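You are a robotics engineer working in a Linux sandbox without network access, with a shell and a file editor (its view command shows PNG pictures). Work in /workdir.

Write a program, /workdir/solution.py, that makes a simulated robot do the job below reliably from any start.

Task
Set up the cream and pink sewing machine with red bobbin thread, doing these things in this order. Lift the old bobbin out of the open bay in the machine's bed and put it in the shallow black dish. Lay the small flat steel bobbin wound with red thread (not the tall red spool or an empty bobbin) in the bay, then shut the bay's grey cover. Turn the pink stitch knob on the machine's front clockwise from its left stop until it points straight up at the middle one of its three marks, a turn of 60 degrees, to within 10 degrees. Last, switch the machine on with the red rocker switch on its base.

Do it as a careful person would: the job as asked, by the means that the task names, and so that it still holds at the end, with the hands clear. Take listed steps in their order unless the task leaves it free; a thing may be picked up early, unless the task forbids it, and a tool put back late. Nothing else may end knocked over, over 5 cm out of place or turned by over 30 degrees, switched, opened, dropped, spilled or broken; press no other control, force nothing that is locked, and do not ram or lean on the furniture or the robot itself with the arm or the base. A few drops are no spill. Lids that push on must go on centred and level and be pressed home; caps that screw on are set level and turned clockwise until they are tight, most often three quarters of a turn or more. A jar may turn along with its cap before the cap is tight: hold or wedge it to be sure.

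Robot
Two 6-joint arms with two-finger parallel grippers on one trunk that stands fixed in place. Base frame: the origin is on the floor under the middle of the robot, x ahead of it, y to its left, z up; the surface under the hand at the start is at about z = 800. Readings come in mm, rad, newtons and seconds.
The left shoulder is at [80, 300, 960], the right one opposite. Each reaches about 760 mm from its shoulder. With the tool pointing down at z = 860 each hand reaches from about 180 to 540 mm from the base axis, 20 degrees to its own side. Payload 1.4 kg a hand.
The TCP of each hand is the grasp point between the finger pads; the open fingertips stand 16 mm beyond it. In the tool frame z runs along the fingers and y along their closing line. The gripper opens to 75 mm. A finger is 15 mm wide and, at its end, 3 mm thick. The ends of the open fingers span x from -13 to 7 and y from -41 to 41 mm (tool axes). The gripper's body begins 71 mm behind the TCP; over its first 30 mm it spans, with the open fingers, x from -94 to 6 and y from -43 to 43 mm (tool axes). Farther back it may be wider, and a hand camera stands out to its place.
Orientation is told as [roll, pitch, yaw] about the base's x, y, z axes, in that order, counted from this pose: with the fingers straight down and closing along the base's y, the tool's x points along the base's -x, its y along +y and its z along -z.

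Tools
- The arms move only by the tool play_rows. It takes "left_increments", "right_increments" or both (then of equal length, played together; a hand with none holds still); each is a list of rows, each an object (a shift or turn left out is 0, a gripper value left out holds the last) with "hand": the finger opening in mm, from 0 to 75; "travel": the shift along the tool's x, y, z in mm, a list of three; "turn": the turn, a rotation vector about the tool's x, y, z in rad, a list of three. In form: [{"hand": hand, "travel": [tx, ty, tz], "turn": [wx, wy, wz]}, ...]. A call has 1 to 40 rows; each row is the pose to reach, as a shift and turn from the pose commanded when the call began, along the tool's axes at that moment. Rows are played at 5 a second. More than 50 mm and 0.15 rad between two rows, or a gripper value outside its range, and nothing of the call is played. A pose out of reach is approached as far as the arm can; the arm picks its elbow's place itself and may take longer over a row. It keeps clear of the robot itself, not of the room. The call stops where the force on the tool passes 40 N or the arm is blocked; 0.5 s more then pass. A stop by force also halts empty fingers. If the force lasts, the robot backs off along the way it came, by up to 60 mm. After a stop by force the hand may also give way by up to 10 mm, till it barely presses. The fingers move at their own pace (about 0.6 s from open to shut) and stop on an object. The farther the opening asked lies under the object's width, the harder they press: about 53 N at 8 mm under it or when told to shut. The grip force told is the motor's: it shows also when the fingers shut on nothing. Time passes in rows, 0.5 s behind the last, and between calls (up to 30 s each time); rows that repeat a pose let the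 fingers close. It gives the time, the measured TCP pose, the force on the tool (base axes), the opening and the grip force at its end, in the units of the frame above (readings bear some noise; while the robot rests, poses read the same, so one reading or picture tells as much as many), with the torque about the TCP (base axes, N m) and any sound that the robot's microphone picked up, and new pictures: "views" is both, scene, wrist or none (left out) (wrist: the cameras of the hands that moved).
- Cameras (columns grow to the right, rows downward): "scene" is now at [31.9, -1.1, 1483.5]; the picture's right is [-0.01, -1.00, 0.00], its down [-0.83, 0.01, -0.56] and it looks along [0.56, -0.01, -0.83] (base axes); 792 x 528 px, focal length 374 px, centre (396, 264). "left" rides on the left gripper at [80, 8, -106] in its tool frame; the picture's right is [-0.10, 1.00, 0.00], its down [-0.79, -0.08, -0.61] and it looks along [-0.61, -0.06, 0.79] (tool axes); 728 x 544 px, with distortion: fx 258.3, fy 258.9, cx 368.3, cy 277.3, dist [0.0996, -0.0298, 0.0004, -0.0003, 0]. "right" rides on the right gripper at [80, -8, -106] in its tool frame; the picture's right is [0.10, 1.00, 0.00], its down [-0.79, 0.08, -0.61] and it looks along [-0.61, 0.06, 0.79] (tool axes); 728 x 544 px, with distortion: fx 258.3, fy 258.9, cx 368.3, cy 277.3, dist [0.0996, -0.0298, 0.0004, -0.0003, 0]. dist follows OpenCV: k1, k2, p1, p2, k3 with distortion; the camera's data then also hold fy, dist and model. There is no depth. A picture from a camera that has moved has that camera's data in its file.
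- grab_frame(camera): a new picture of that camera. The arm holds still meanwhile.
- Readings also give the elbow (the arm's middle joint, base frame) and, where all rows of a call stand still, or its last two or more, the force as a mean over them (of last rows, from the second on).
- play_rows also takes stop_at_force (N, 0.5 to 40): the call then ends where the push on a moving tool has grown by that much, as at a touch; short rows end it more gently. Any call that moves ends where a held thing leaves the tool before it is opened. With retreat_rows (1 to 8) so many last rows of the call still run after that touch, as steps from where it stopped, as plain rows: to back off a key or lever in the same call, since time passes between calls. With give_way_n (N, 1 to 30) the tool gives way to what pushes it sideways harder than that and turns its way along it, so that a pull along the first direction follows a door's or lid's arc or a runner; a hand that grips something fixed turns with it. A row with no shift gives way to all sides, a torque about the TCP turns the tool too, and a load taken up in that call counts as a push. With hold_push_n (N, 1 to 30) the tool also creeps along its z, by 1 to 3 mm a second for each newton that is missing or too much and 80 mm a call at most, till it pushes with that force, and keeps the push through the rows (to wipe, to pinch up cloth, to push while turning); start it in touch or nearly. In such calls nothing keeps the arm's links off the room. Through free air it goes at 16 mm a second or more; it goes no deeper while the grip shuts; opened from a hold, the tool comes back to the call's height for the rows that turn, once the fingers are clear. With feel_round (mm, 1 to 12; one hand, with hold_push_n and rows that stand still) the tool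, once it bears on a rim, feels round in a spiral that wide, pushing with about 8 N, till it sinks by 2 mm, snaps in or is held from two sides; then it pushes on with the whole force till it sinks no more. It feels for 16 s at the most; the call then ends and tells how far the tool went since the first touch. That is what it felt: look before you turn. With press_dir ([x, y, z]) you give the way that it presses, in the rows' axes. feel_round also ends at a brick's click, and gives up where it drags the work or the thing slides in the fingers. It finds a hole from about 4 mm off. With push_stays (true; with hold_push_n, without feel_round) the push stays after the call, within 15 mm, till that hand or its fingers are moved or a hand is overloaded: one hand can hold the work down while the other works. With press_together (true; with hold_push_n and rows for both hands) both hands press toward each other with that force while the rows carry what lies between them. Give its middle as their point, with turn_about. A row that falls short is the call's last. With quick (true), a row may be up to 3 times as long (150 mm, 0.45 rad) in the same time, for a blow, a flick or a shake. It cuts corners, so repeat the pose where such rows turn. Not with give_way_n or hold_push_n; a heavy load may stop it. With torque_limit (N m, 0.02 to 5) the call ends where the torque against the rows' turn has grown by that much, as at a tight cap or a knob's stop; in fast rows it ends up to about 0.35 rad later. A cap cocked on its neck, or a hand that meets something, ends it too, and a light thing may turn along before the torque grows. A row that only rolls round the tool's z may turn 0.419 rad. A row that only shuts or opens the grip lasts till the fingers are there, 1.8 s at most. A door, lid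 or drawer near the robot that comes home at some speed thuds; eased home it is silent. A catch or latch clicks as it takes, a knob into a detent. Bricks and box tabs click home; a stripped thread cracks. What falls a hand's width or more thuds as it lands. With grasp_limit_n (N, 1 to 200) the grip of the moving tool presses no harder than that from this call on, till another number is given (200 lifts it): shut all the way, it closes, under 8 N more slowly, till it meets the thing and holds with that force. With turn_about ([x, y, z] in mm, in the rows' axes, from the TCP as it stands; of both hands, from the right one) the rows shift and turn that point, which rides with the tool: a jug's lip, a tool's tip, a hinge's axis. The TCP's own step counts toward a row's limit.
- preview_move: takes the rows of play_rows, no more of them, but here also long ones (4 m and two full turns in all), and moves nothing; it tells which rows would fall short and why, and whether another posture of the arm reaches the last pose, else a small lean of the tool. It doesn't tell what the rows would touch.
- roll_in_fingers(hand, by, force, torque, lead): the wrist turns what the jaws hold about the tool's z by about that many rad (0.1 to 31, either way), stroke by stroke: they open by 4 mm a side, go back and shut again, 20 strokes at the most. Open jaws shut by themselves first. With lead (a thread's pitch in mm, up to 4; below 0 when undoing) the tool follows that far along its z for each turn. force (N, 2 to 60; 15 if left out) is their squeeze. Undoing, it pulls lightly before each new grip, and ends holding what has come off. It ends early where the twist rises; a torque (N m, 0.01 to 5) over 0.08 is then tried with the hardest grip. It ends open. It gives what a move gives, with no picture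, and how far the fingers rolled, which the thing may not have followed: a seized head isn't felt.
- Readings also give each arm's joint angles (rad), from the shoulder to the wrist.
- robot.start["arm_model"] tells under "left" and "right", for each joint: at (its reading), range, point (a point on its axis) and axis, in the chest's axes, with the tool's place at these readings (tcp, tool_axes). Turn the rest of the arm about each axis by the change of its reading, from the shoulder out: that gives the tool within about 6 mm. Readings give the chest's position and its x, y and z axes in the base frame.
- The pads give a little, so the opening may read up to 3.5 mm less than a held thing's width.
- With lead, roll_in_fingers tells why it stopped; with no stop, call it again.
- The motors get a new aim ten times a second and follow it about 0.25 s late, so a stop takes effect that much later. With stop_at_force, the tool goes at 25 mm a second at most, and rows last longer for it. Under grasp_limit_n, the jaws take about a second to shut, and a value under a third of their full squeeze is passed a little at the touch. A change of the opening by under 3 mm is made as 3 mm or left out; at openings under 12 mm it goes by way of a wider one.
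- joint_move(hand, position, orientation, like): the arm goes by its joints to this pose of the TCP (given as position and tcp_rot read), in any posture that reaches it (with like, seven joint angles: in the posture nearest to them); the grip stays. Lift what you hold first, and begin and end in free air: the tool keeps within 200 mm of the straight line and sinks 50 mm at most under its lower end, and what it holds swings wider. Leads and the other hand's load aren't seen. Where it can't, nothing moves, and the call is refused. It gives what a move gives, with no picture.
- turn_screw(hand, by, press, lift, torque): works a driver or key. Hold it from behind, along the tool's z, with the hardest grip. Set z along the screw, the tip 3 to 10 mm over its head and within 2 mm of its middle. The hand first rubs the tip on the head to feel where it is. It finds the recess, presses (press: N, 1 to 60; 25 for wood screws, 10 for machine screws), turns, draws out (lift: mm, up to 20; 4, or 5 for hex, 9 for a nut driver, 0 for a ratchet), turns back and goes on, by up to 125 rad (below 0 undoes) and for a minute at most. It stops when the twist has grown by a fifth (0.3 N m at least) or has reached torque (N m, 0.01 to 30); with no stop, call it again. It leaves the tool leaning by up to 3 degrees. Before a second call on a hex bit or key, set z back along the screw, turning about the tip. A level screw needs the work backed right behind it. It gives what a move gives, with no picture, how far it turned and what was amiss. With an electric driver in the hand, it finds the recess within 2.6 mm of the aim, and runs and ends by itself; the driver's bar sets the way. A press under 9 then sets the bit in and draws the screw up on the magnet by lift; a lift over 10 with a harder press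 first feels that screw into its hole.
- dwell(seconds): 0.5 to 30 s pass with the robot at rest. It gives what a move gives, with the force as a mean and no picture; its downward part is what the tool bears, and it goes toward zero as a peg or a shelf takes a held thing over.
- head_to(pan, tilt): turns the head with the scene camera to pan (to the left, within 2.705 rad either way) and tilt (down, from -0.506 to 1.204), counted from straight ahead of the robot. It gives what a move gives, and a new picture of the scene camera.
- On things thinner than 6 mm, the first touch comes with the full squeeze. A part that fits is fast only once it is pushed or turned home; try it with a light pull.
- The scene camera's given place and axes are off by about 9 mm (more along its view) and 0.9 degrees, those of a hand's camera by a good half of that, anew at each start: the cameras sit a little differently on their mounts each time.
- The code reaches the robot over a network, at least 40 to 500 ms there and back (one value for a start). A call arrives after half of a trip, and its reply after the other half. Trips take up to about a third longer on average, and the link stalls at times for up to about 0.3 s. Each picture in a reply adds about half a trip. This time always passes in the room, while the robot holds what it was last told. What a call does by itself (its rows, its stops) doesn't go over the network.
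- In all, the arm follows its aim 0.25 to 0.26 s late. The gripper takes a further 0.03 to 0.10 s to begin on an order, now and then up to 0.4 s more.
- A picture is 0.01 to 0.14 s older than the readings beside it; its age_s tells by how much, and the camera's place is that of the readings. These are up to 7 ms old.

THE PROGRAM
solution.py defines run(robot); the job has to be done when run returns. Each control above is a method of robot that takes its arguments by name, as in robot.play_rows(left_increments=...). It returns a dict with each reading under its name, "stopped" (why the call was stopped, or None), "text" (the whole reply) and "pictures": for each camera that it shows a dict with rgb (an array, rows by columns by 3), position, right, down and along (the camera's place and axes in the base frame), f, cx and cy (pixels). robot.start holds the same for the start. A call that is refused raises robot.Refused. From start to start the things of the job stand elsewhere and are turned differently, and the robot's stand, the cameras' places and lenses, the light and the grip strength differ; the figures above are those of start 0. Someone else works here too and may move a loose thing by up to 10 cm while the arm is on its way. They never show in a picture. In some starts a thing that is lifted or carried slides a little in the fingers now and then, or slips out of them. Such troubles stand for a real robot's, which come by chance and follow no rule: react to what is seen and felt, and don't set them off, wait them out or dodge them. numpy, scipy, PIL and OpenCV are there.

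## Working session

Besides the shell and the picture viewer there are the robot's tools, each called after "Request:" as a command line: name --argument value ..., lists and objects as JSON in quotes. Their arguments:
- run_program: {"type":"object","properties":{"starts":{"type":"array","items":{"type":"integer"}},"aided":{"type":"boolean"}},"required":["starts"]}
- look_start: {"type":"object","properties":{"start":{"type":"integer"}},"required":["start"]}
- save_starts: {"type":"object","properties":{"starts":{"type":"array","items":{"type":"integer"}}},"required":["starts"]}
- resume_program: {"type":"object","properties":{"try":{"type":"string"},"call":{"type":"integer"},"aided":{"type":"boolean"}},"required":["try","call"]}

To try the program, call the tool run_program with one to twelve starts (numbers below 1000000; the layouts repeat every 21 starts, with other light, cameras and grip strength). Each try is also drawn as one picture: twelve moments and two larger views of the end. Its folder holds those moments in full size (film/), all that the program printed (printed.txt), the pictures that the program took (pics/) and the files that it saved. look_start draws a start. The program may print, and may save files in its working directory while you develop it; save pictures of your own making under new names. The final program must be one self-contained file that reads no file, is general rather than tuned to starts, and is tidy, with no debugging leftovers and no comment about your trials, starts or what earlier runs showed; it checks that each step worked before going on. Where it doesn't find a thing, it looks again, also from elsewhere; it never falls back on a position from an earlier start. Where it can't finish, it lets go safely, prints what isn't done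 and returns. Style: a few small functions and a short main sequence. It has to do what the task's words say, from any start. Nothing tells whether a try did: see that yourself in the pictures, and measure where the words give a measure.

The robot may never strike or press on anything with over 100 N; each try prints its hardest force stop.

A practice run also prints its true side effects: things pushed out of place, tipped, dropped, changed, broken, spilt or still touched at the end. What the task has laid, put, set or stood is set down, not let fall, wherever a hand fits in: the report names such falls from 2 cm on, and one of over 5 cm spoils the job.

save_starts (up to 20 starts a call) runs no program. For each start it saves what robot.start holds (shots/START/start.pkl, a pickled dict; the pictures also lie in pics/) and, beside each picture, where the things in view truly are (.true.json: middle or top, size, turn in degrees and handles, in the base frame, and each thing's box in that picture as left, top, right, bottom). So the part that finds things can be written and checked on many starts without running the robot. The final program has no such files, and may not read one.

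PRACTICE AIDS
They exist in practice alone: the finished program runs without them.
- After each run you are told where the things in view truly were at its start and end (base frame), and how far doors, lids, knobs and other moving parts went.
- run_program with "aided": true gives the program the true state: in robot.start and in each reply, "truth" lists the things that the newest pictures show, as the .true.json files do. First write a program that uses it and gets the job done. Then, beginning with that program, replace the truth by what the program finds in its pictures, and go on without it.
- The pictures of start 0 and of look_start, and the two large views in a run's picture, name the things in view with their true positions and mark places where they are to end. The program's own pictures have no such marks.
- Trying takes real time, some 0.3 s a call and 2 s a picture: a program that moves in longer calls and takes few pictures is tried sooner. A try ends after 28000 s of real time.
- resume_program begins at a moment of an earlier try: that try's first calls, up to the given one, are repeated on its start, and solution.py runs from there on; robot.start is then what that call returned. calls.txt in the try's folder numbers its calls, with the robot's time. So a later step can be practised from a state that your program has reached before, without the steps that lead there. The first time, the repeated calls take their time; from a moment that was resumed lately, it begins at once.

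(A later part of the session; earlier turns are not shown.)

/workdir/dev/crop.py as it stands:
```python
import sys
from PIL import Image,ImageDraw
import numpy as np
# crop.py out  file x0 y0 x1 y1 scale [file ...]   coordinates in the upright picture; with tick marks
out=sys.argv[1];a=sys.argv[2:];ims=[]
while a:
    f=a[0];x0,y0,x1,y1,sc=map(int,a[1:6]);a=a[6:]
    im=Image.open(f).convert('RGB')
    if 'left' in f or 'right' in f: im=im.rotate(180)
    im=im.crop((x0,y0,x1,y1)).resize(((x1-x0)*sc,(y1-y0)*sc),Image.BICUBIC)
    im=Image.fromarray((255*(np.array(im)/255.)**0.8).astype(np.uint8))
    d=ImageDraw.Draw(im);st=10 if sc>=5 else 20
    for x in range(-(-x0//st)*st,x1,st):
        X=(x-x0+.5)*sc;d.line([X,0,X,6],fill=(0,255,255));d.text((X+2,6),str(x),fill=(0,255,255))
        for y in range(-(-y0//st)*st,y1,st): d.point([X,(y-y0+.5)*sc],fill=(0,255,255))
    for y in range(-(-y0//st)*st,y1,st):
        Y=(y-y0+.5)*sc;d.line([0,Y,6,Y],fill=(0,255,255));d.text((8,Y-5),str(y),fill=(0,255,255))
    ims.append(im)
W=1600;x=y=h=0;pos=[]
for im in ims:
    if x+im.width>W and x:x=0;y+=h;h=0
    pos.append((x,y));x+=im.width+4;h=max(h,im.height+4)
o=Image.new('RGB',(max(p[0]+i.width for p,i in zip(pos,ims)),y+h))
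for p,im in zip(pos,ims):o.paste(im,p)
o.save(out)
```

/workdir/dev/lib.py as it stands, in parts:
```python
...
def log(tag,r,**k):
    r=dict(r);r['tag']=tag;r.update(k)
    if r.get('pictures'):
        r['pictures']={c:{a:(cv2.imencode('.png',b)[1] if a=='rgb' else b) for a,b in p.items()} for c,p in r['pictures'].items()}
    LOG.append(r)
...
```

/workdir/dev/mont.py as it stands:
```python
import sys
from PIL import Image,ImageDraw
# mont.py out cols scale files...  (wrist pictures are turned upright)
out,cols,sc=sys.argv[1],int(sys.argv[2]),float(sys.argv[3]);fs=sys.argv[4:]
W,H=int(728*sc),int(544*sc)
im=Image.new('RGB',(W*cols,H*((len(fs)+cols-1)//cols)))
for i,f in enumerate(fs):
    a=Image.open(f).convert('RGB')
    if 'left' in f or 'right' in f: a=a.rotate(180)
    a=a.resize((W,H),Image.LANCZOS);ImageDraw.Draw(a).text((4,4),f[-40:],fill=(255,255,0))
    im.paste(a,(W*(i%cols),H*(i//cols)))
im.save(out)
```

Request:
run_program --starts '[0,2,8]' --aided true

```text
start 0: the program ran to its end; ended at 41 s after 21 calls; force stops 0; side effects: none; picture: runs/004_start0/film.png
truly, at the start (base frame, mm): fitted bobbin middle [640.0, 40.0, 849.0], turned 90.0 degrees; coin dish top [440.0, -130.0, 804.0], turned 90.0 degrees; red bobbin middle [567.0, 83.0, 806.0], turned 25.0 degrees; bobbin bay top [640.0, 40.0, 843.0], turned -90.0 degrees; bobbin cover middle [669.0, 40.0, 896.0], turned to 100.0 degrees (shut 0.0, open 100.0); stitch dial middle [663.0, -110.0, 990.0], turned to 0.0 degrees (shut 0.0, open 120.0); sewing machine power switch middle [612.0, -140.0, 829.0], turned to -12.0 degrees (shut -12.0, open 12.0); denim pocket middle [461.0, 382.0, 801.0], its own corners [[535.0, 324.0, 801.0], [518.0, 451.0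, 801.0], [390.0, 439.0, 801.0], [408.0, 312.0, 801.0]], 100% lying open; worn knee panel middle [452.0, 203.0, 801.0], its own corners [[511.0, 121.0, 801.0], [531.0, 258.0, 801.0], [396.0, 282.0, 801.0], [376.0, 146.0, 801.0]], 100% lying open; coin dish middle [440.0, -130.0, 807.0], turned 90.0 degrees; pin cushion middle [441.0, -501.0, 819.0]; red thread spool middle [605.0, -240.0, 827.0], turned -90.0 degrees; empty bobbin middle [615.0, -360.0, 806.0], turned -90.0 degrees; sewing bench upper left drawer middle [515.0, -405.0, 689.0], slid to 0.0 (shut 0.0, open 328.0); sewing bench upper far left drawer middle [515.0, 185.0, 689.0], slid to 0.0 (shut 0.0, open 328.0); presser foot lever middle [672.0, 192.0, 1000.0], turned to 0.2 degrees (shut 0.0, open 50.0)
truly, at the end (base frame, mm): fitted bobbin middle [640.0, 40.0, 849.0], turned 90.0 degrees; coin dish top [440.0, -130.0, 804.0], turned 90.0 degrees; red bobbin middle [567.0, 83.0, 806.0], turned 25.0 degrees; bobbin bay top [640.0, 40.0, 843.0], turned -90.0 degrees; bobbin cover middle [669.0, 40.0, 896.0], turned to 100.0 degrees (shut 0.0, open 100.0); stitch dial middle [663.0, -110.0, 990.0], turned to 0.0 degrees (shut 0.0, open 120.0); sewing machine power switch middle [612.0, -140.0, 829.0], turned to -12.0 degrees (shut -12.0, open 12.0); red thread spool middle [605.0, -240.0, 827.0], turned -90.0 degrees; coin dish middle [440.0, -130.0, 807.0], turned 90.0 degrees; worn knee panel middle [452.0, 203.0, 801.0], its own corners [[511.0, 121.0, 801.0], [531.0, 258.0, 801.0], [396.0, 282.0, 801.0], [376.0, 146.0, 801.0]], 100% lying open; denim pocket middle [461.0, 382.0, 801.0], its own corners [[535.0, 324.0, 801.0], [518.0, 451.0, 801.0], [390.0, 439.0, 801.0], [408.0, 312.0, 801.0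]], 100% lying open; sewing machine middle [725.0, 35.0, 952.0], turned -90.0 degrees; empty bobbin middle [615.0, -360.0, 806.0], turned -90.0 degrees; sewing machine handwheel middle [735.0, -183.0, 1030.0], turned to -0.0 degrees (shut 0.0, open 360.0); empty bobbin middle [615.0, -400.0, 806.0], turned -90.0 degrees; fitted thread spool middle [745.0, -80.0, 1120.0], turned 90.0 degrees
truly, parts that move: bobbin cover turns from 0 (shut) to 100 (open) degrees: 100 at the start, 100 to 100 on the way, 100 at the end; stitch dial turns from 0 (shut) to 120 (open) degrees: 0 at the start, 0 to 0 on the way, 0 at the end; sewing machine power switch turns from -12 (shut) to 12 (open) degrees: -12 at the start, -12 to -12 on the way, -12 at the end; sewing bench upper left drawer slides from 0 (shut) to 328 (open) mm: 0 at the start, 0 to 0 on the way, 0 at the end; sewing bench upper far left drawer slides from 0 (shut) to 328 (open) mm: 0 at the start, 0 to 0 on the way, 0 at the end; presser foot lever turns from 0 (shut) to 50 (open) degrees: 0.2 at the start, 0.2 to 0.2 on the way, 0.2 at the end; sewing machine sew key slides from 0 (shut) to 3 (open) mm: -0 at the start, -0 to -0 on the way, -0 at the end; sewing machine needle bar slides from 0 (shut) to 12 (open) mm: -0 at the start, -0 to -0 on the way, -0 at the end
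  1.2] rot [-0.21  0.29  0.1 ] F [-3.9  2.2 -1.2] T [-0.03, 0.08, 0.04] gap 0.0 40.7 None
d left t 8.6 cmd [570.  40. 933.] err [-1.6  0.7  4. ] rot [-0.3  -0.29  0.42] F [-6.6  5.1 -1. ] T [0.01, -0.02, 0.05] gap 75.0 0.1 None
e left t 9.8 cmd [590. -10. 913.] err [-0.2  2.4 -4. ] rot [ 0.44  1.09 -0.25] F [ 8.  -4.8  2.1] T [0.08, 0.14, -0.06] gap 35.9 0.0 None
f left t 11.5 cmd [590.  90. 913.] err [ -7.5   3.6 -18.4] rot [1.14 2.52 0.46] F [-2.9 -0.4 -2.4] T [0.06, -0.03, 0.04] gap 35.9 0.1 None
g left t 12.7 cmd [610.  40. 898.] err [-0.2  1.2  3.3] rot [-0.3  -0.11 -0.15] F [-7.3  5.  -0.8] T [-0.03, 0.0, -0.07] gap 35.9 0.0 None
h left t 14.1 cmd [530.  40. 903.] err [ 2.4  0.3 -3.1] rot [-0.08  0.4  -0.25] F [ 5.4 -3.   0.3] T [-0.03, 0.02, -0.06] gap 35.9 0.1 None
h left t 15.2 cmd [530.  60. 848.] err [ 5.1 -1.8 11.8] rot [-0.71 -1.09  0.43] F [ 0.2 -0.7  3.2] T [-0.02, 0.01, 0.08] gap 35.9 0.0 None
i left t 17.2 cmd [380.  60. 880.] err [ 2.8 -2.8 -0.8] rot [-0.28  0.31 -0.17] F [ 2.  -2.   0.1] T [-0.07, -0.01, -0.07] gap 0.0 41.1 None
side right t 21.1 cmd [ 380. -120.  930.] err [-0.1 -1.9 -0.6] rot [-0.42  0.   -0.79] F [-2.9 -0.8 -1.7] T [-0.01, -0.02, -0.05] gap 0.0 40.9 None
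side right t 22.5 cmd [340. -70. 920.] err [ 2.6 -0.9 -1.6] rot [ 0.04  0.45 -0.06] F [3.5 0.4 1.1] T [0.01, 0.03, 0.07] gap 0.0 41.1 None
side right t 26.1 cmd [ 360. -220.  950.] err [-1.2  1.5 -4.3] rot [-0.37  0.31  0.55] F [-0.4  1.2 -1.6] T [0.04, -0.02, -0.05] gap 75.0 0.1 None
away left t 28.5 cmd [350. 280. 950.] err [-1.  -0.1 -4.1] rot [0.08 0.4  0.31] F [-1.1 -0.7 -3.5] T [0.01, -0.1, -0.01] gap 0.0 40.6 None
k0 right t 30.9 cmd [ 553. -110.  970.] err [-1.2 -1.4  2.6] rot [ 0.46 -0.12 -0.14] F [-4.6 -2.3 -1.7] T [0.07, 0.02, 0.04] gap 30.0 0.0 None
k1 right t 32.9 cmd [ 553. -110.  990.] err [2.4 0.4 5.4] rot [ 0.48 -0.56  0.06] F [ 0.8 -0.6  1.5] T [-0.02, 0.08, 0.04] gap 30.0 0.0 None
k2 right t 34.7 cmd [ 603. -110.  990.] err [-2.7  1.5  4.1] rot [ 0.51 -0.4  -0.24] F [-4.3 -2.   0.3] T [0.06, -0.09, -0.02] gap 30.0 0.0 None
k3 right t 37.3 cmd [ 603. -110.  990.] err [ 0.9  2.1 -6.7] rot [-0.91  0.78 -0.19] F [ 3.9  1.4 -2.1] T [-0.05, 0.01, -0.01] gap 30.0 0.1 None
s1 right t 39.7 cmd [ 507. -140.  919.] err [-1.1 -2.4 -5.5] rot [ 0.    0.32 -0.8 ] F [-0.3 -1.9 -2.1] T [0.03, -0.04, 0.01] gap 0.0 40.9 None
s2 right t 41.1 cmd [ 562. -140.  864.] err [-3.3 -1.4  2.2] rot [-0.07  0.21 -0.6 ] F [-4.1 -1.1  0.1] T [-0.02, 0.04, -0.04] gap 0.0 40.2 None

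start 2: the program ran to its end; ended at 47 s after 21 calls; force stops 0; side effects: none; picture: runs/004_start2/film.png
truly, at the start (base frame, mm): fitted bobbin middle [540.0, -10.0, 849.0], turned 90.0 degrees; coin dish top [340.0, -180.0, 804.0], turned 90.0 degrees; red bobbin middle [415.0, -86.0, 806.0], turned -136.0 degrees; bobbin bay top [540.0, -10.0, 843.0], turned -90.0 degrees; bobbin cover middle [569.0, -10.0, 896.0], turned to 100.0 degrees (shut 0.0, open 100.0); stitch dial middle [563.0, -160.0, 990.0], turned to 0.0 degrees (shut 0.0, open 120.0); sewing machine power switch middle [512.0, -190.0, 829.0], turned to -12.0 degrees (shut -12.0, open 12.0); denim pocket middle [361.0, 332.0, 801.0], its own corners [[435.0, 274.0, 801.0], [418.0, 401.0, 801.0], [290.0, 389.0, 801.0], [308.0, 262.0, 801.0]], 100% lying open; red thread spool middle [505.0, -290.0, 827.0], turned -90.0 degrees; coin dish middle [340.0, -180.0, 807.0], turned 90.0 degrees; worn knee panel middle [352.0, 153.0, 801.0], its own corners [[411.0, 71.0, 801.0], [431.0, 208.0, 801.0], [296.0, 232.0, 801.0], [276.0, 96.0, 801.0]], 100% lying open; empty bobbin middle [515.0, -450.0, 806.0], turned -90.0 degrees; skirt hem panel middle [621.0, 331.0, 800.0], its own corners [[744.0, 275.0, 801.0], [738.0, 394.0, 801.0], [502.0, 383.0, 801.0], [507.0, 264.0, 801.0]], 100% lying open; sewing bench upper left drawer middle [415.0, -455.0, 689.0], slid to 0.0 (shut 0.0, open 328.0); sewing bench upper far left drawer middle [415.0, 135.0, 689.0], slid to 0.0 (shut 0.0, open 328.0); presser foot lever middle [572.0, 142.0, 1000.0], turned to 0.2 degrees (shut 0.0, open 50.0)
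truly, at the end (base frame, mm): fitted bobbin middle [540.0, -10.0, 849.0], turned 90.0 degrees; coin dish top [340.0, -180.0, 804.0], turned 90.0 degrees; red bobbin middle [415.0, -86.0, 806.0], turned -136.0 degrees; bobbin bay top [540.0, -10.0, 843.0], turned -90.0 degrees; bobbin cover middle [569.0, -10.0, 896.0], turned to 100.0 degrees (shut 0.0, open 100.0); stitch dial middle [563.0, -160.0, 990.0], turned to 0.0 degrees (shut 0.0, open 120.0); sewing machine power switch middle [512.0, -190.0, 829.0], turned to -12.0 degrees (shut -12.0, open 12.0); red thread spool middle [505.0, -290.0, 827.0], turned -90.0 degrees; coin dish middle [340.0, -180.0, 807.0], turned 90.0 degrees; denim pocket middle [361.0, 332.0, 801.0], its own corners [[435.0, 274.0, 801.0], [418.0, 401.0, 801.0], [290.0, 389.0, 801.0], [308.0, 262.0, 801.0]], 100% lying open; worn knee panel middle [352.0, 153.0, 801.0], its own corners [[411.0, 71.0, 801.0], [431.0, 208.0, 801.0], [296.0, 232.0, 801.0], [276.0, 96.0, 801.0]], 100% lying open; sewing machine middle [625.0, -15.0, 952.0], turned -90.0 degrees; empty bobbin middle [515.0, -410.0, 806.0], turned -90.0 degrees; sewing machine handwheel middle [635.0, -233.0, 1030.0], turned to -0.0 degrees (shut 0.0, open 360.0); presser foot lever middle [572.0, 142.0, 1000.0], turned to 0.2 degrees (shut 0.0, open 50.0); sewing machine sew key middle [577.0, 92.0, 990.0], slid to -0.0 (shut 0.0, open 3.0)
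truly, parts that move: bobbin cover turns from 0 (shut) to 100 (open) degrees: 100 at the start, 100 to 100 on the way, 100 at the end; stitch dial turns from 0 (shut) to 120 (open) degrees: 0 at the start, 0 to 0 on the way, 0 at the end; sewing machine power switch turns from -12 (shut) to 12 (open) degrees: -12 at the start, -12 to -12 on the way, -12 at the end; sewing bench upper left drawer slides from 0 (shut) to 328 (open) mm: 0 at the start, 0 to 0 on the way, 0 at the end; sewing bench upper far left drawer slides from 0 (shut) to 328 (open) mm: 0 at the start, 0 to 0 on the way, 0 at the end; presser foot lever turns from 0 (shut) to 50 (open) degrees: 0.2 at the start, 0.2 to 0.2 on the way, 0.2 at the end; sewing machine sew key slides from 0 (shut) to 3 (open) mm: -0 at the start, -0 to -0 on the way, -0 at the end; sewing machine needle bar slides from 0 (shut) to 12 (open) mm: -0 at the start, -0 to -0 on the way, -0 at the end
1.9 -0.4  2.9] rot [-0.6   0.17 -0.25] F [-1.4  0.9  1.1] T [-0.05, 0.06, -0.02] gap 0.0 37.2 None
d left t 10.8 cmd [470. -10. 933.] err [-3.9  2.4  2.6] rot [ 0.21  0.17 -0.04] F [-4.1  3.3 -1. ] T [0.01, 0.01, 0.01] gap 75.0 0.0 None
e left t 12.3 cmd [490. -60. 913.] err [0.4 0.7 6.2] rot [-0.89 -0.   -0.29] F [-5.4  5.9 -1.4] T [-0.05, 0.03, -0.06] gap 36.0 0.1 None
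f left t 14.2 cmd [490.  40. 913.] err [ 0.   0.4 -4.3] rot [0.3  0.58 0.27] F [ 4.3 -4.6 -0.2] T [0.02, 0.02, 0.03] gap 36.0 0.0 None
g left t 15.8 cmd [510. -10. 898.] err [-1.5  2.2  3.7] rot [-0.47 -0.11 -0.25] F [-5.3  4.8 -0.7] T [-0.04, 0.02, -0.06] gap 36.0 0.0 None
h left t 17.5 cmd [430. -10. 903.] err [ 1.9  1.8 -4. ] rot [ 0.43  0.92 -0.25] F [ 3.2 -3.5 -0.2] T [-0.01, 0.08, -0.06] gap 36.0 0.0 None
h left t 18.9 cmd [430.  10. 848.] err [ 1.1 -3.2  8.7] rot [-0.71 -0.8   0.15] F [ 0.1 -0.7  2.3] T [0.02, 0.02, 0.05] gap 36.0 0.1 None
i left t 20.7 cmd [380.  60. 880.] err [ 0.2 -2.6 -3.4] rot [0.08 0.88 0.31] F [ 2.6 -1.8  0.4] T [-0.01, 0.05, -0.05] gap 0.0 42.6 None
side right t 24.9 cmd [ 380. -120.  930.] err [ 0.3 -2.4 -0.1] rot [-0.42 -0.2  -0.36] F [-3.4 -0.3 -1.2] T [-0.04, -0.05, -0.01] gap 0.0 42.7 None
side right t 26.6 cmd [340. -70. 920.] err [ 0.2 -0.8  0. ] rot [-0.02  0.28  0.3 ] F [4.1 0.8 0.5] T [-0.01, 0.04, 0.08] gap 0.0 42.7 None
side right t 30.6 cmd [ 360. -220.  950.] err [-1.   1.1 -3.8] rot [-0.21  0.48  0.77] F [ 0.8  0.2 -1.6] T [-0.02, -0.07, 0.05] gap 75.0 0.0 None
away left t 33.3 cmd [350. 280. 950.] err [-1.  -1.5 -1.6] rot [-0.    0.    0.11] F [ 2.2 -1.9  0.9] T [0.02, -0.07, 0.07] gap 0.0 42.2 None
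k0 right t 35.1 cmd [ 453. -160.  970.] err [-2.3 -2.4 -1.2] rot [-0.07  0.51  0.02] F [-2.7 -2.8 -1.8] T [-0.03, 0.02, 0.04] gap 30.2 0.1 None
k1 right t 37.6 cmd [ 453. -160.  990.] err [1.3 0.  4.3] rot [ 0.68 -0.4   0.11] F [-1.1 -3.4  0.2] T [0.03, -0.05, 0.09] gap 30.2 0.0 None
k2 right t 39.7 cmd [ 503. -160.  990.] err [-2.2 -0.4 -0.4] rot [0.22 0.17 0.07] F [-2.6 -0.2  0.9] T [0.0, 0.05, -0.02] gap 30.2 0.0 None
k3 right t 42.7 cmd [ 503. -160.  990.] err [ 0.9  0.6 -2.8] rot [-0.51  0.53  0.08] F [ 2.1  1.4 -0.8] T [-0.09, 0.03, -0.01] gap 30.2 0.0 None
s1 right t 45.4 cmd [ 407. -190.  919.] err [-1.9  0.4 -0.5] rot [ 0.41  0.21 -0.09] F [-2.  -2.1 -1.4] T [0.04, -0.03, 0.07] gap 0.0 39.2 None
s2 right t 47.1 cmd [ 462. -190.  864.] err [-2.4 -0.6  0. ] rot [-0.07  0.32 -0.2 ] F [-0.8  0.2 -0.3] T [-0.04, 0.04, -0.08] gap 0.0 39.4 None

start 8: the program ran to its end; ended at 42 s after 21 calls; force stops 0; side effects: none; picture: runs/004_start8/film.png
truly, at the start (base frame, mm): fitted bobbin middle [590.0, 190.0, 849.0], turned 90.0 degrees; coin dish top [390.0, 20.0, 804.0], turned 90.0 degrees; red bobbin middle [361.0, 221.0, 806.0], turned 114.0 degrees; bobbin bay top [590.0, 190.0, 843.0], turned -90.0 degrees; bobbin cover middle [619.0, 190.0, 896.0], turned to 100.0 degrees (shut 0.0, open 100.0); stitch dial middle [613.0, 40.0, 990.0], turned to 0.0 degrees (shut 0.0, open 120.0); sewing machine power switch middle [562.0, 10.0, 829.0], turned to -12.0 degrees (shut -12.0, open 12.0); pin cushion middle [391.0, -351.0, 819.0]; worn knee panel middle [402.0, 353.0, 801.0], its own corners [[461.0, 271.0, 801.0], [481.0, 408.0, 801.0], [346.0, 432.0, 801.0], [326.0, 296.0, 801.0]], 100% lying open; empty bobbin middle [565.0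, -250.0, 806.0], turned -90.0 degrees; stock ribbon reel middle [495.0, -450.0, 812.0], turned -90.0 degrees; empty bobbin middle [565.0, -210.0, 806.0], turned -90.0 degrees; sewing bench upper left drawer middle [465.0, -255.0, 689.0], slid to 0.0 (shut 0.0, open 328.0); sewing bench upper far left drawer middle [465.0, 335.0, 689.0], slid to 0.0 (shut 0.0, open 328.0); denim pocket middle [411.0, 532.0, 801.0], its own corners [[485.0, 474.0, 801.0], [468.0, 601.0, 801.0], [340.0, 589.0, 801.0], [358.0, 462.0, 801.0]], 100% lying open; sewing machine sew key middle [627.0, 292.0, 990.0], slid to -0.0 (shut 0.0, open 3.0)
truly, at the end (base frame, mm): fitted bobbin middle [590.0, 190.0, 849.0], turned 90.0 degrees; coin dish top [390.0, 20.0, 804.0], turned 90.0 degrees; red bobbin middle [361.0, 221.0, 806.0], turned 114.0 degrees; bobbin bay top [590.0, 190.0, 843.0], turned -90.0 degrees; bobbin cover middle [619.0, 190.0, 896.0], turned to 100.0 degrees (shut 0.0, open 100.0); stitch dial middle [613.0, 40.0, 990.0], turned to 0.0 degrees (shut 0.0, open 120.0); sewing machine power switch middle [562.0, 10.0, 829.0], turned to -12.0 degrees (shut -12.0, open 12.0); coin dish middle [390.0, 20.0, 807.0], turned 90.0 degrees; red thread spool middle [555.0, -90.0, 827.0], turned -90.0 degrees; worn knee panel middle [402.0, 353.0, 801.0], its own corners [[461.0, 271.0, 801.0], [481.0, 408.0, 801.0], [346.0, 432.0, 801.0], [326.0, 296.0, 801.0]], 100% lying open; sewing machine middle [675.0, 185.0, 952.0], turned -90.0 degrees; sewing machine handwheel middle [685.0, -33.0, 1030.0], turned to -0.0 degrees (shut 0.0, open 360.0); empty bobbin middle [565.0, -210.0, 806.0], turned -90.0 degrees; sewing machine sew key middle [627.0, 292.0, 990.0], slid to -0.0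 (shut 0.0, open 3.0); presser foot lever middle [622.0, 342.0, 1000.0], turned to 0.2 degrees (shut 0.0, open 50.0); empty bobbin middle [565.0, -250.0, 806.0], turned -90.0 degrees
truly, parts that move: bobbin cover turns from 0 (shut) to 100 (open) degrees: 100 at the start, 100 to 100 on the way, 100 at the end; stitch dial turns from 0 (shut) to 120 (open) degrees: 0 at the start, 0 to 0 on the way, 0 at the end; sewing machine power switch turns from -12 (shut) to 12 (open) degrees: -12 at the start, -12 to -12 on the way, -12 at the end; sewing bench upper left drawer slides from 0 (shut) to 328 (open) mm: 0 at the start, 0 to 0 on the way, 0 at the end; sewing bench upper far left drawer slides from 0 (shut) to 328 (open) mm: 0 at the start, 0 to 0 on the way, 0 at the end; sewing machine sew key slides from 0 (shut) to 3 (open) mm: -0 at the start, -0 to -0 on the way, -0 at the end; presser foot lever turns from 0 (shut) to 50 (open) degrees: 0.2 at the start, 0.2 to 0.2 on the way, 0.2 at the end; sewing machine needle bar slides from 0 (shut) to 12 (open) mm: -0 at the start, -0 to -0 on the way, -0 at the end
ft t 6.8 cmd [480. 190. 953.] err [-4.4 -0.3  0.7] rot [0.   0.12 0.  ] F [-2.6 -0.1  0. ] T [-0.01, 0.06, 0.03] gap 0.0 46.3 None
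d left t 8.0 cmd [520. 190. 933.] err [-5.6  0.6  0.4] rot [0.38 0.29 0.34] F [-4.5  1.1 -1. ] T [0.04, 0.02, 0.02] gap 75.0 0.0 None
e left t 9.3 cmd [540. 140. 913.] err [-5.4  0.7  2.3] rot [-0.13  0.23 -0.52] F [-4.3  2.9 -0.5] T [0.0, 0.07, -0.05] gap 36.0 0.1 None
f left t 10.9 cmd [540. 240. 913.] err [-2.4 -1.3 -4. ] rot [0.17 0.52 0.27] F [ 3.9 -0.8  0.1] T [0.03, 0.01, 0.09] gap 36.0 0.1 None
g left t 12.1 cmd [560. 190. 898.] err [-2.5 -0.2  2.8] rot [-0.09 -0.28 -0.36] F [-5.1  2.1 -0.9] T [0.0, 0.0, -0.08] gap 36.0 0.1 None
h left t 13.6 cmd [480. 190. 903.] err [ 1.   1.5 -1.6] rot [ 0.09  0.4  -0.32] F [ 4.7 -0.6  0.7] T [-0.01, 0.05, -0.04] gap 36.0 0.1 None
h left t 14.7 cmd [480. 210. 848.] err [ 0.1 -1.   6.6] rot [ 0.09 -0.51  0.19] F [-0.4 -0.8  2.4] T [0.03, 0.07, 0.06] gap 36.0 0.0 None
i left t 16.9 cmd [380.  60. 880.] err [ 0.9  1.3 -0.9] rot [ 0.12  0.31 -0.28] F [ 0.  2. -1.] T [-0.04, 0.01, -0.05] gap 0.0 45.9 None
side right t 20.8 cmd [ 380. -120.  930.] err [ 0.3 -2.7  0.8] rot [-0.31  0.21 -0.59] F [-7.1 -0.6 -2.5] T [-0.02, -0.05, -0.01] gap 0.0 45.8 None
side right t 22.2 cmd [340. -70. 920.] err [-1.6 -0.5 -1.3] rot [0.21 0.69 0.07] F [3.9 0.4 0.6] T [0.01, 0.03, 0.05] gap 0.0 46.4 None
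side right t 25.9 cmd [ 360. -220.  950.] err [-1.9  0.7 -3.3] rot [-0.21  0.42  0.71] F [-0.2 -0.5 -1.7] T [0.03, -0.04, 0.05] gap 75.0 0.2 None
away left t 28.3 cmd [350. 280. 950.] err [ 0.3  0.9 -5.3] rot [0.08 0.52 0.25] F [-3.5 -1.  -4.2] T [-0.04, -0.07, 0.05] gap 0.0 45.2 None
k0 right t 31.1 cmd [503.  40. 970.] err [-1.2 -3.2  4.3] rot [ 0.46 -0.06  0.03] F [-2.8 -2.8 -0.2] T [0.01, 0.05, 0.05] gap 30.1 0.1 None
k1 right t 33.1 cmd [503.  40. 990.] err [0.6 0.3 7.6] rot [ 0.72 -0.33 -0.  ] F [0.6 0.2 3.2] T [-0.07, 0.1, 0.03] gap 30.1 0.0 None
k2 right t 35.0 cmd [553.  40. 990.] err [-2.9  0.7  3. ] rot [ 0.62 -0.15 -0.25] F [-4.1 -3.1 -0.1] T [0.01, -0.01, -0.06] gap 30.1 0.0 None
k3 right t 37.6 cmd [553.  40. 990.] err [-0.6  1.8 -7.7] rot [-0.68  0.56  0.03] F [ 3.2  3.1 -1.4] T [-0.08, 0.04, -0.03] gap 30.1 0.1 None
s1 right t 40.1 cmd [457.  10. 919.] err [-0.7 -2.   4.1] rot [ 0.   -0.59  0.11] F [-2.2 -4.1 -0.3] T [-0.06, -0.03, 0.0] gap 0.0 45.1 None
s2 right t 41.5 cmd [512.  10. 864.] err [-4.1 -1.7  3.1] rot [-0.33  0.21 -0.28] F [-4.4 -2.9  0. ] T [-0.05, 0.03, -0.02] gap 0.0 44.4 None
```

```bash
cd /workdir; cat > dev/ld.py <<'E'
import pickle,cv2,numpy as np
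def load(run):
    L=pickle.load(open(f'/workdir/runs/{run}/log.pkl','rb'))
    for r in L:
        for c,p in (r.get('pictures') or {}).items():
            if p['rgb'].ndim<3: p['rgb']=cv2.imdecode(p['rgb'],cv2.IMREAD_COLOR)
    return L
E
ls runs/004_start2/pics/*.png | xargs -n1 basename | tr '\n' ' '; P=runs/004_start2/pics; python3 dev/mont.py dev/a.png 4 0.55 $(ls $P/*.png | tail -n +4)
```

```text
000_left.png 000_right.png 000_scene.png 001_scene.png 002_left.png 003_left.png 005_left.png 006_left.png 007_left.png 009_left.png 010_left.png 013_left.png 014_left.png 015_right.png 017_right.png 018_right.png 021_right.png 022_right.png 024_right.png 025_right.png 027_right.png 028_right.png 
```

View /workdir/dev/a.png

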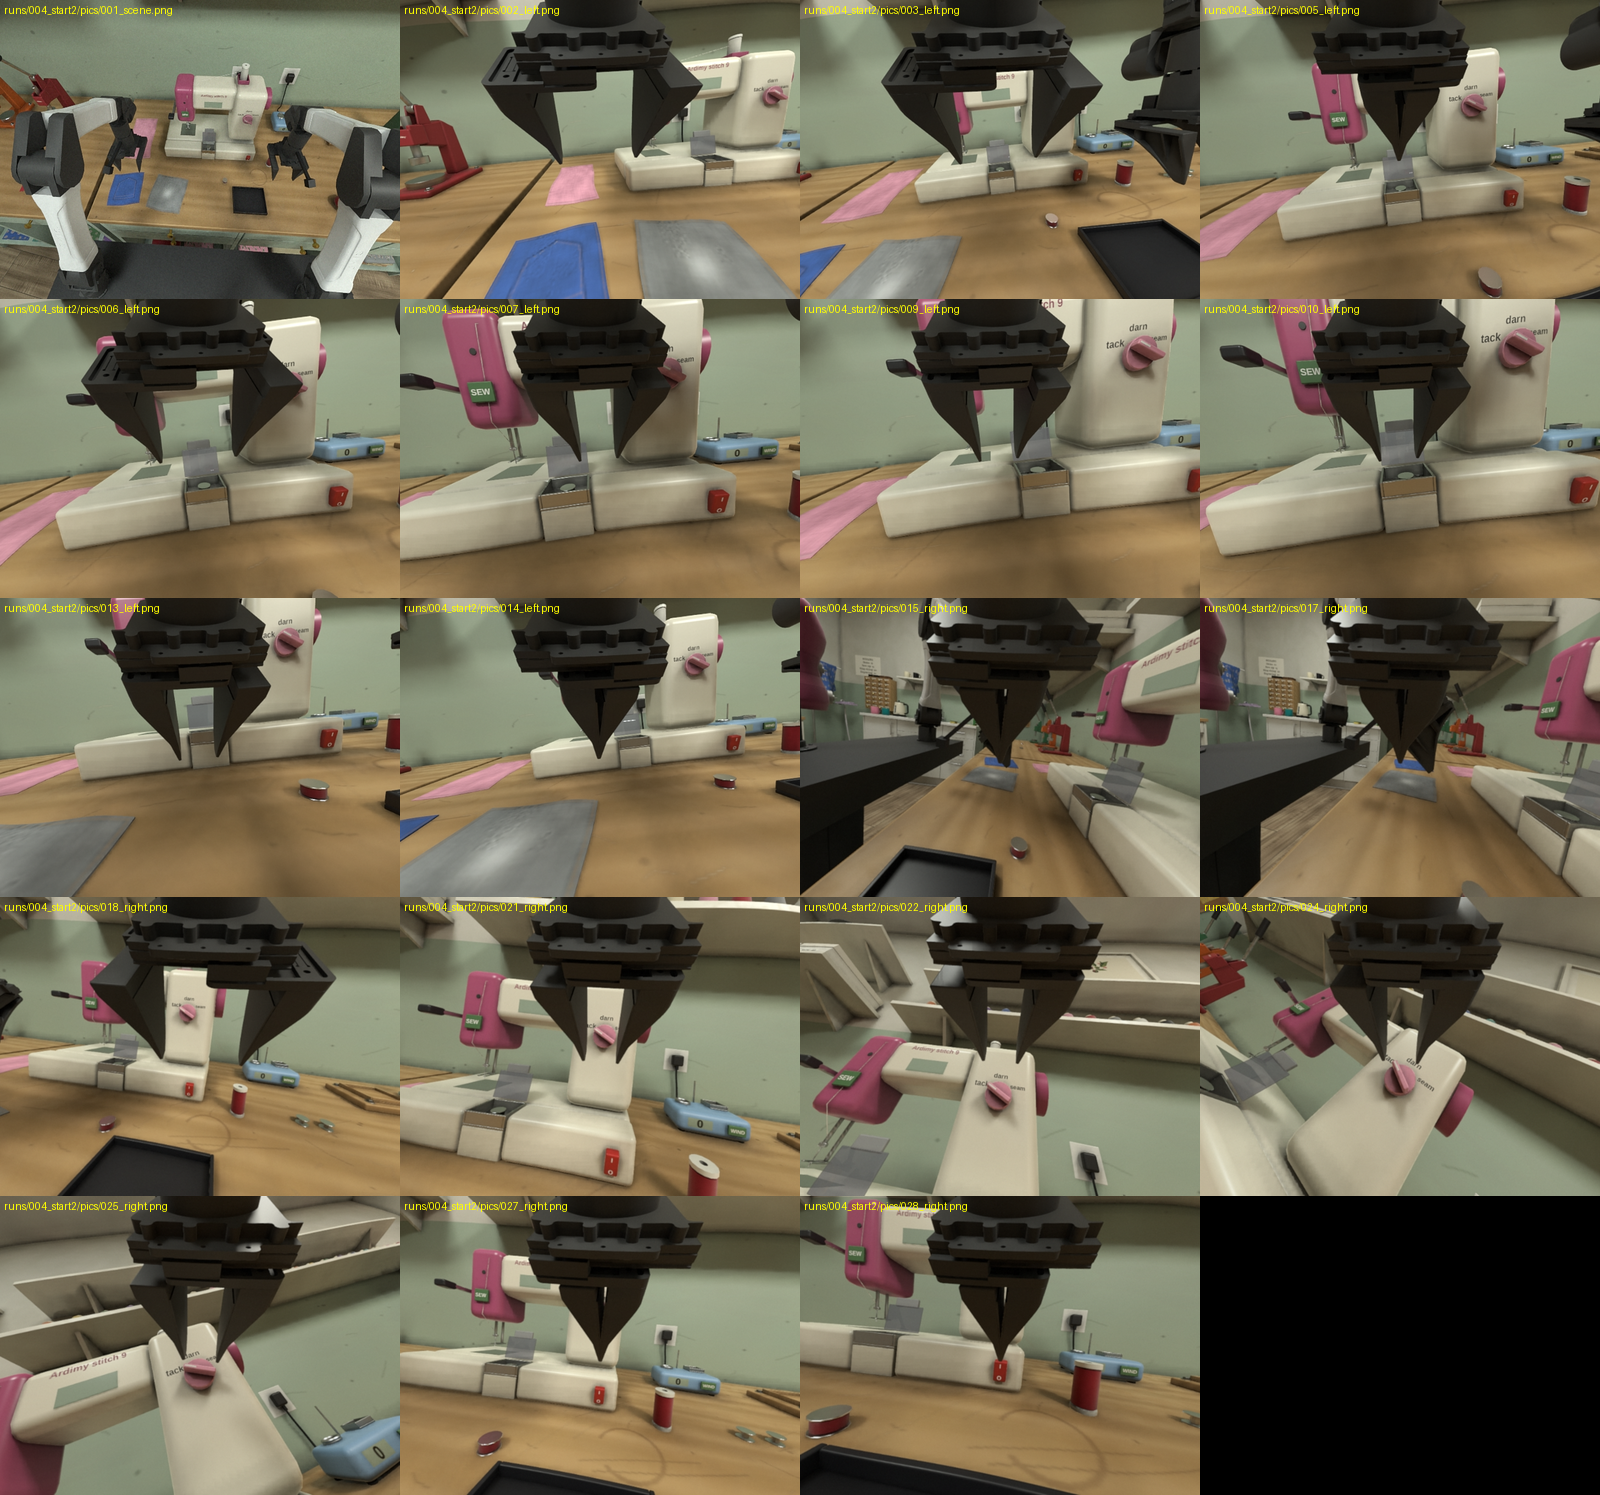

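```bash
cd /workdir; P=runs/004_start2/pics; python3 dev/crop.py dev/a.png $P/002_left.png 140 20 560 310 3 $P/014_left.png 210 20 510 310 3  $P/002_left.png 260 260 320 310 6  $P/002_left.png 405 250 465 300 6
```

```text
(no output)
```

View /workdir/dev/a.png

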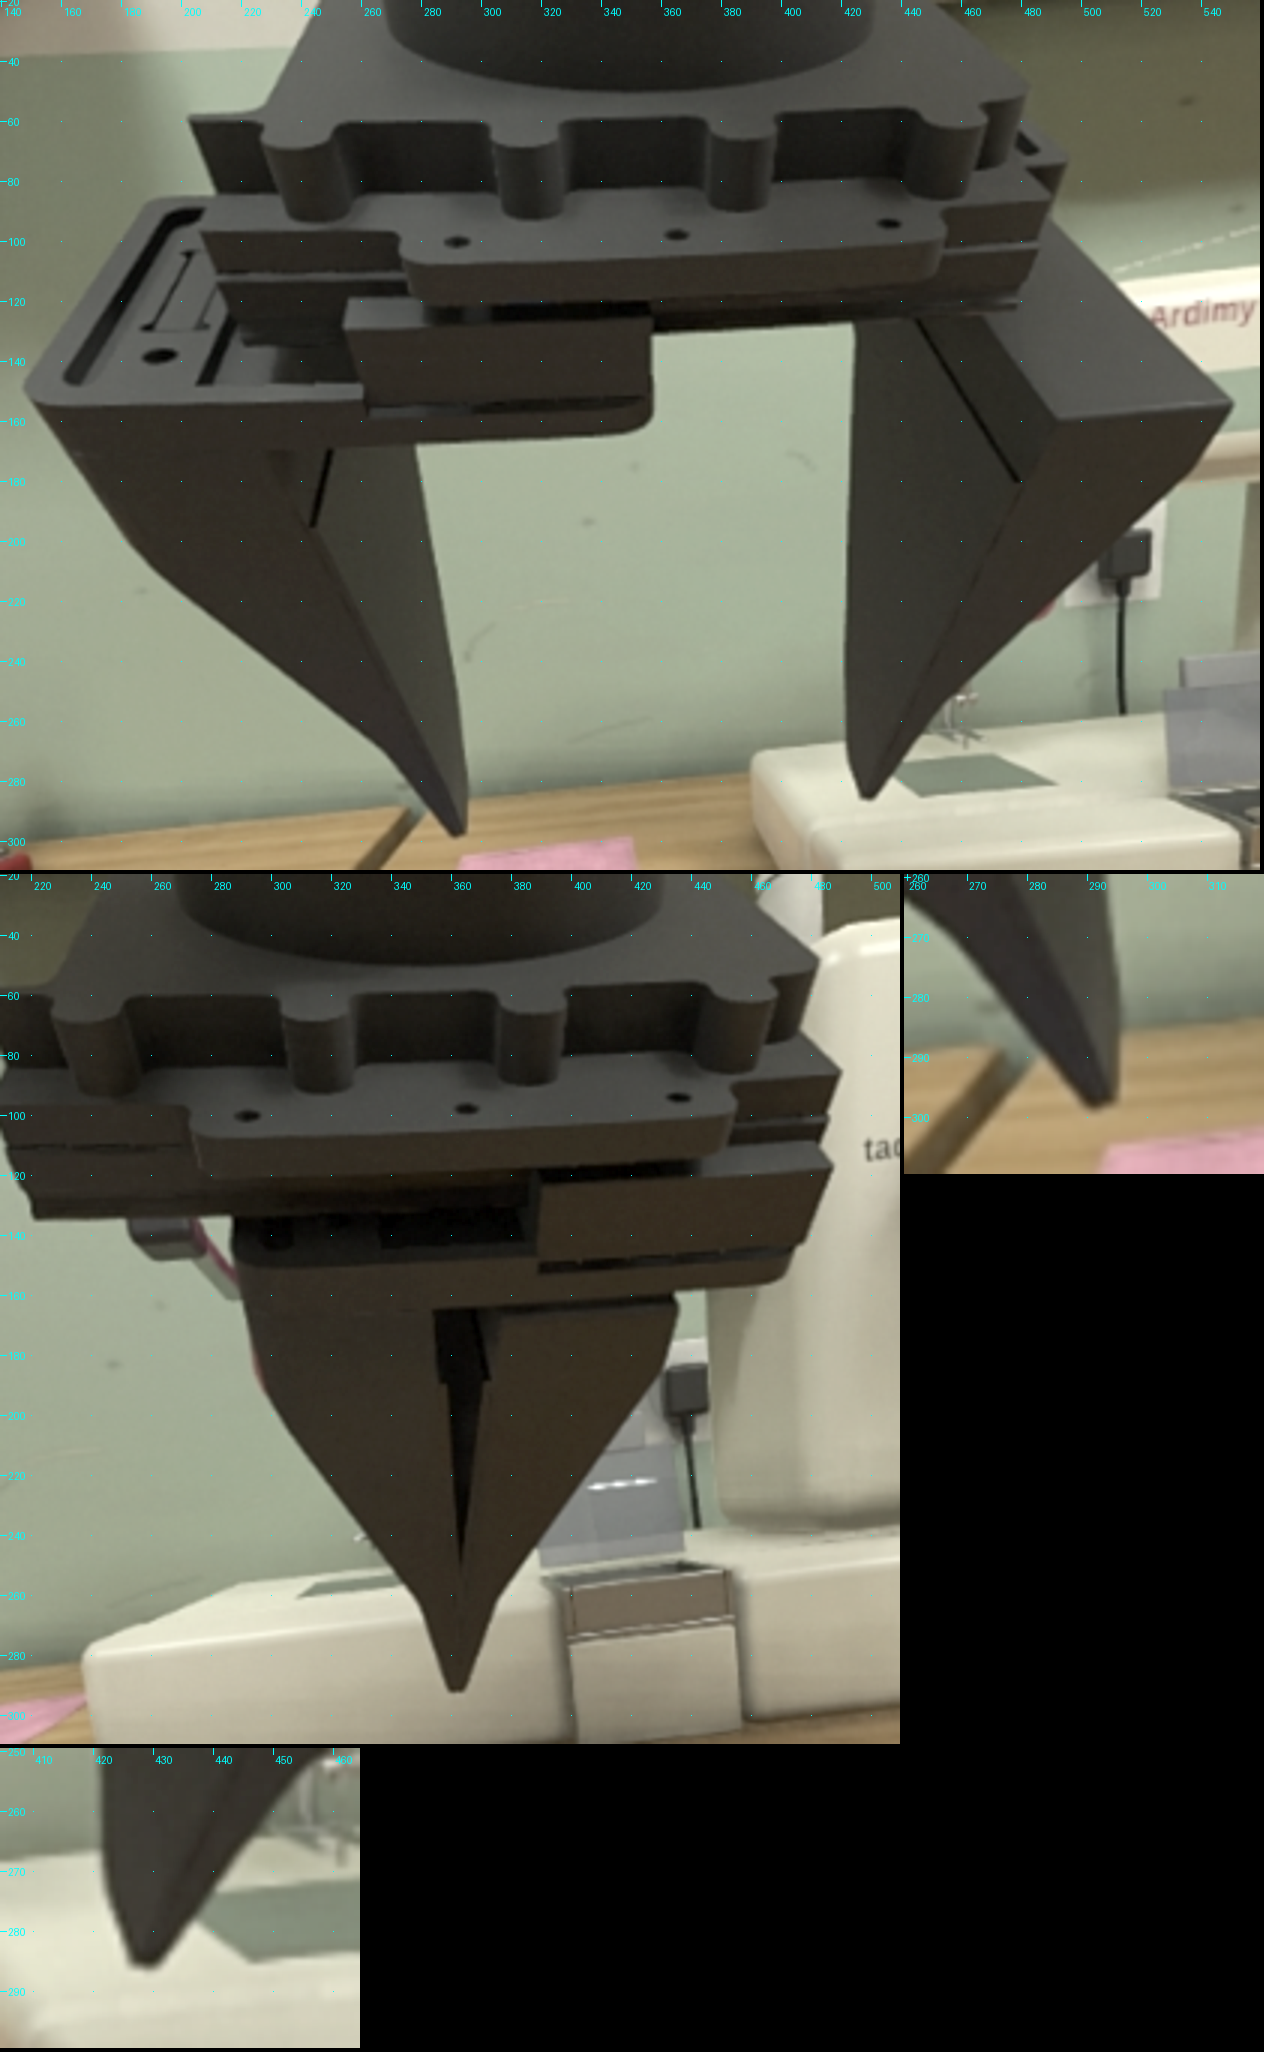

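```bash
cd /workdir; cat > dev/vis.py <<'E'
import numpy as np, cv2, pickle, sys
from scipy.spatial.transform import Rotation as Ro
from scipy.ndimage import map_coordinates, gaussian_filter1d
from scipy.optimize import least_squares
np.set_printoptions(precision=2,suppress=True,linewidth=170)
R0=np.diag([-1.,1,-1])
def rpy(r,p,y): return Ro.from_euler('xyz',[r,p,y]).as_matrix()@R0
def pose(R=np.eye(3),p=(0,0,0)):
    T=np.eye(4);T[:3,:3]=R;T[:3,3]=p;return T
def twist(x): return pose(Ro.from_rotvec(x[3:6]).as_matrix(),x[:3])
def untwist(T): return np.r_[T[:3,3],Ro.from_matrix(T[:3,:3]).as_rotvec()]
def deg(x): return np.r_[x[:3],np.degrees(x[3:])]
inv=np.linalg.inv
def cam_pose(p): return pose(Ro.from_matrix(np.array([p['right'],p['down'],p['along']]).T).as_matrix(),p['position'])
def tool_pose(r,side): return pose(rpy(*r[side+'_tcp_rot']),r[side+'_position'])
def project(pic,T,P):
    c=(np.asarray(P,float)-T[:3,3])@T[:3,:3]
    z=np.maximum(c[...,2],1e-3);x,y=c[...,0]/z,c[...,1]/z
    k1,k2,p1,p2,k3=pic.get('dist',np.zeros(5))
    r2=np.minimum(x*x+y*y,3.2);g=1+k1*r2+k2*r2**2+k3*r2**3
    return np.stack([pic['f']*(x*g+2*p1*x*y+p2*(r2+2*x*x))+pic['cx'],pic.get('fy',pic['f'])*(y*g+p1*(r2+2*y*y)+2*p2*x*y)+pic['cy']],-1)
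def ray(pic,T,uv):
    K=np.array([[pic['f'],0,pic['cx']],[0,pic.get('fy',pic['f']),pic['cy']],[0,0,1]])
    n=cv2.undistortPoints(np.array(uv,float).reshape(-1,1,2),K,np.array(pic.get('dist',np.zeros(5)),float)).reshape(-1,2)
    d=np.c_[n,np.ones(len(n))]@T[:3,:3].T
    return d/np.linalg.norm(d,axis=1,keepdims=True)
def unit(v): return v/np.linalg.norm(v,axis=-1,keepdims=True)
def search(pic,uv,n,mix,reach):
    """offset along n of the strongest rise of the colour mix"""
    s=np.arange(-reach-2,reach+2.01,.5)
    t=n[:,::-1]*[1,-1]
    g=(uv[:,None,None]+s[None,:,None,None]*n[:,None,None]+np.array([-1.5,0,1.5])[None,None,:,None]*t[:,None,None]).astype(np.float32)
    img=pic.setdefault('flt',pic['rgb'].astype(np.float32))
    prof=cv2.remap(img,g[...,0].reshape(len(uv),-1),g[...,1].reshape(len(uv),-1),cv2.INTER_LINEAR,borderMode=cv2.BORDER_REPLICATE).reshape(len(uv),len(s),3,3).mean(2)
    v=np.einsum('nsc,nc->ns',prof,mix)
    d=gaussian_filter1d(v,1.6,axis=1,order=1)*2/(prof.mean((1,2))[:,None]+10)
    w=d[:,4:-4]*np.exp(-.5*(s[4:-4]/(1.2*reach))**2)
    i=w.argmax(1)+4;k=np.arange(len(uv))
    for _ in range(2): i=np.clip(i+(d[k,i+1]>d[k,i])-1*(d[k,i-1]>d[k,i]),1,len(s)-2)
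    a,b,c=d[k,i-1],d[k,i],d[k,i+1]
    ok=(b>=a)&(b>=c)
    return s[i]+.25*(a-c)/np.minimum(a-2*b+c,-1e-9)*ok,b*ok
E
cat > dev/hand.py <<'E'
from vis import *
from ld import load
import glob
views=[]  # (key,pic,nominal cam in tool,gap)
def add(key,r,side):
    p=r['pictures'].get(side)
    if p is not None: views.append((key+side,p,inv(tool_pose(r,side))@cam_pose(p),r[side+'_finger_gap'],side))
for run in ['003_start3','004_start0','004_start2','004_start8']:
    for r in load(run):
        if r['tag']!='side':
            for side in('left','right'): add(run,r,side)
for s in range(10,40):
    r=pickle.load(open(f'/workdir/shots/{s}/start.pkl','rb'))
    for side in('left','right'): add(str(s),r,side)
if __name__=='__main__':
    for v in views[-6:]: print(v[0],deg(untwist(v[2])),v[1]['f'],v[1]['fy'],v[1]['cx'],v[1]['cy'],v[1]['dist'])
    v=[v for v in views if v[0]=='004_start2left'][0];pic,T=v[1],v[2]
    def tri(obs):
        return least_squares(lambda x:np.concatenate([project(pic,T,[x[0],s*(x[1]+g/2),x[2]])-([727,543]-np.array(uv)) for s,g,uv in obs]),[0,0,0.])
    for n,o in dict(tip=[(1,75,(292,298.5)),(-1,75,(428.7,286)),(1,0,(360.5,292.5)),(-1,0,(363.5,292.5))],kink=[(1,75,(267,269)),(-1,75,(452,255)),(1,0,(349,263)),(-1,0,(376,260))],
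        sh=[(1,75,(187,205)),(1,0,(300,197))],sh2=[(-1,75,(537,177)),(-1,0,(430,186))],far=[(1,75,(295,283)),(-1,75,(422,272))]).items():
        s=tri(o);print(n,s.x,s.fun)
E
cd dev; python3 hand.py
```

```text
37left [  80.09    8.03 -106.71  -28.33  -31.42   91.84] 258.3 258.9 368.3 277.3 [ 0.1  -0.03  0.   -0.    0.  ]
37right [  79.64   -8.2  -107.02  -30.46  -27.73   81.15] 258.3 258.9 368.3 277.3 [ 0.1  -0.03  0.   -0.    0.  ]
38left [  79.75    7.54 -106.19  -28.52  -31.43   91.79] 258.3 258.9 368.3 277.3 [ 0.1  -0.03  0.   -0.    0.  ]
38right [  79.16   -8.17 -107.06  -30.61  -27.74   81.16] 258.3 258.9 368.3 277.3 [ 0.1  -0.03  0.   -0.    0.  ]
39left [  79.28    7.5  -106.87  -28.37  -31.25   91.89] 258.3 258.9 368.3 277.3 [ 0.1  -0.03  0.   -0.    0.  ]
39right [  79.     -7.73 -106.67  -30.51  -27.64   81.26] 258.3 258.9 368.3 277.3 [ 0.1  -0.03  0.   -0.    0.  ]
tip [ 5.4   0.2  13.78] [ 3.61 -0.12  1.52 -0.85  1.96  0.01  4.22  0.07]
kink [  5.05   5.73 -12.44] [ 3.76 -0.31  1.57  0.22  2.45  0.1   4.96 -1.  ]
sh [  1.9   20.76 -47.37] [ 0.06  1.44 -0.08 -1.51]
sh2 [  3.74  25.3  -50.55] [-0.01 -0.09  0.01  0.09]
far [ 7.93 -6.77 -4.08] [ 0.03  0.34 -0.03 -0.35]
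```

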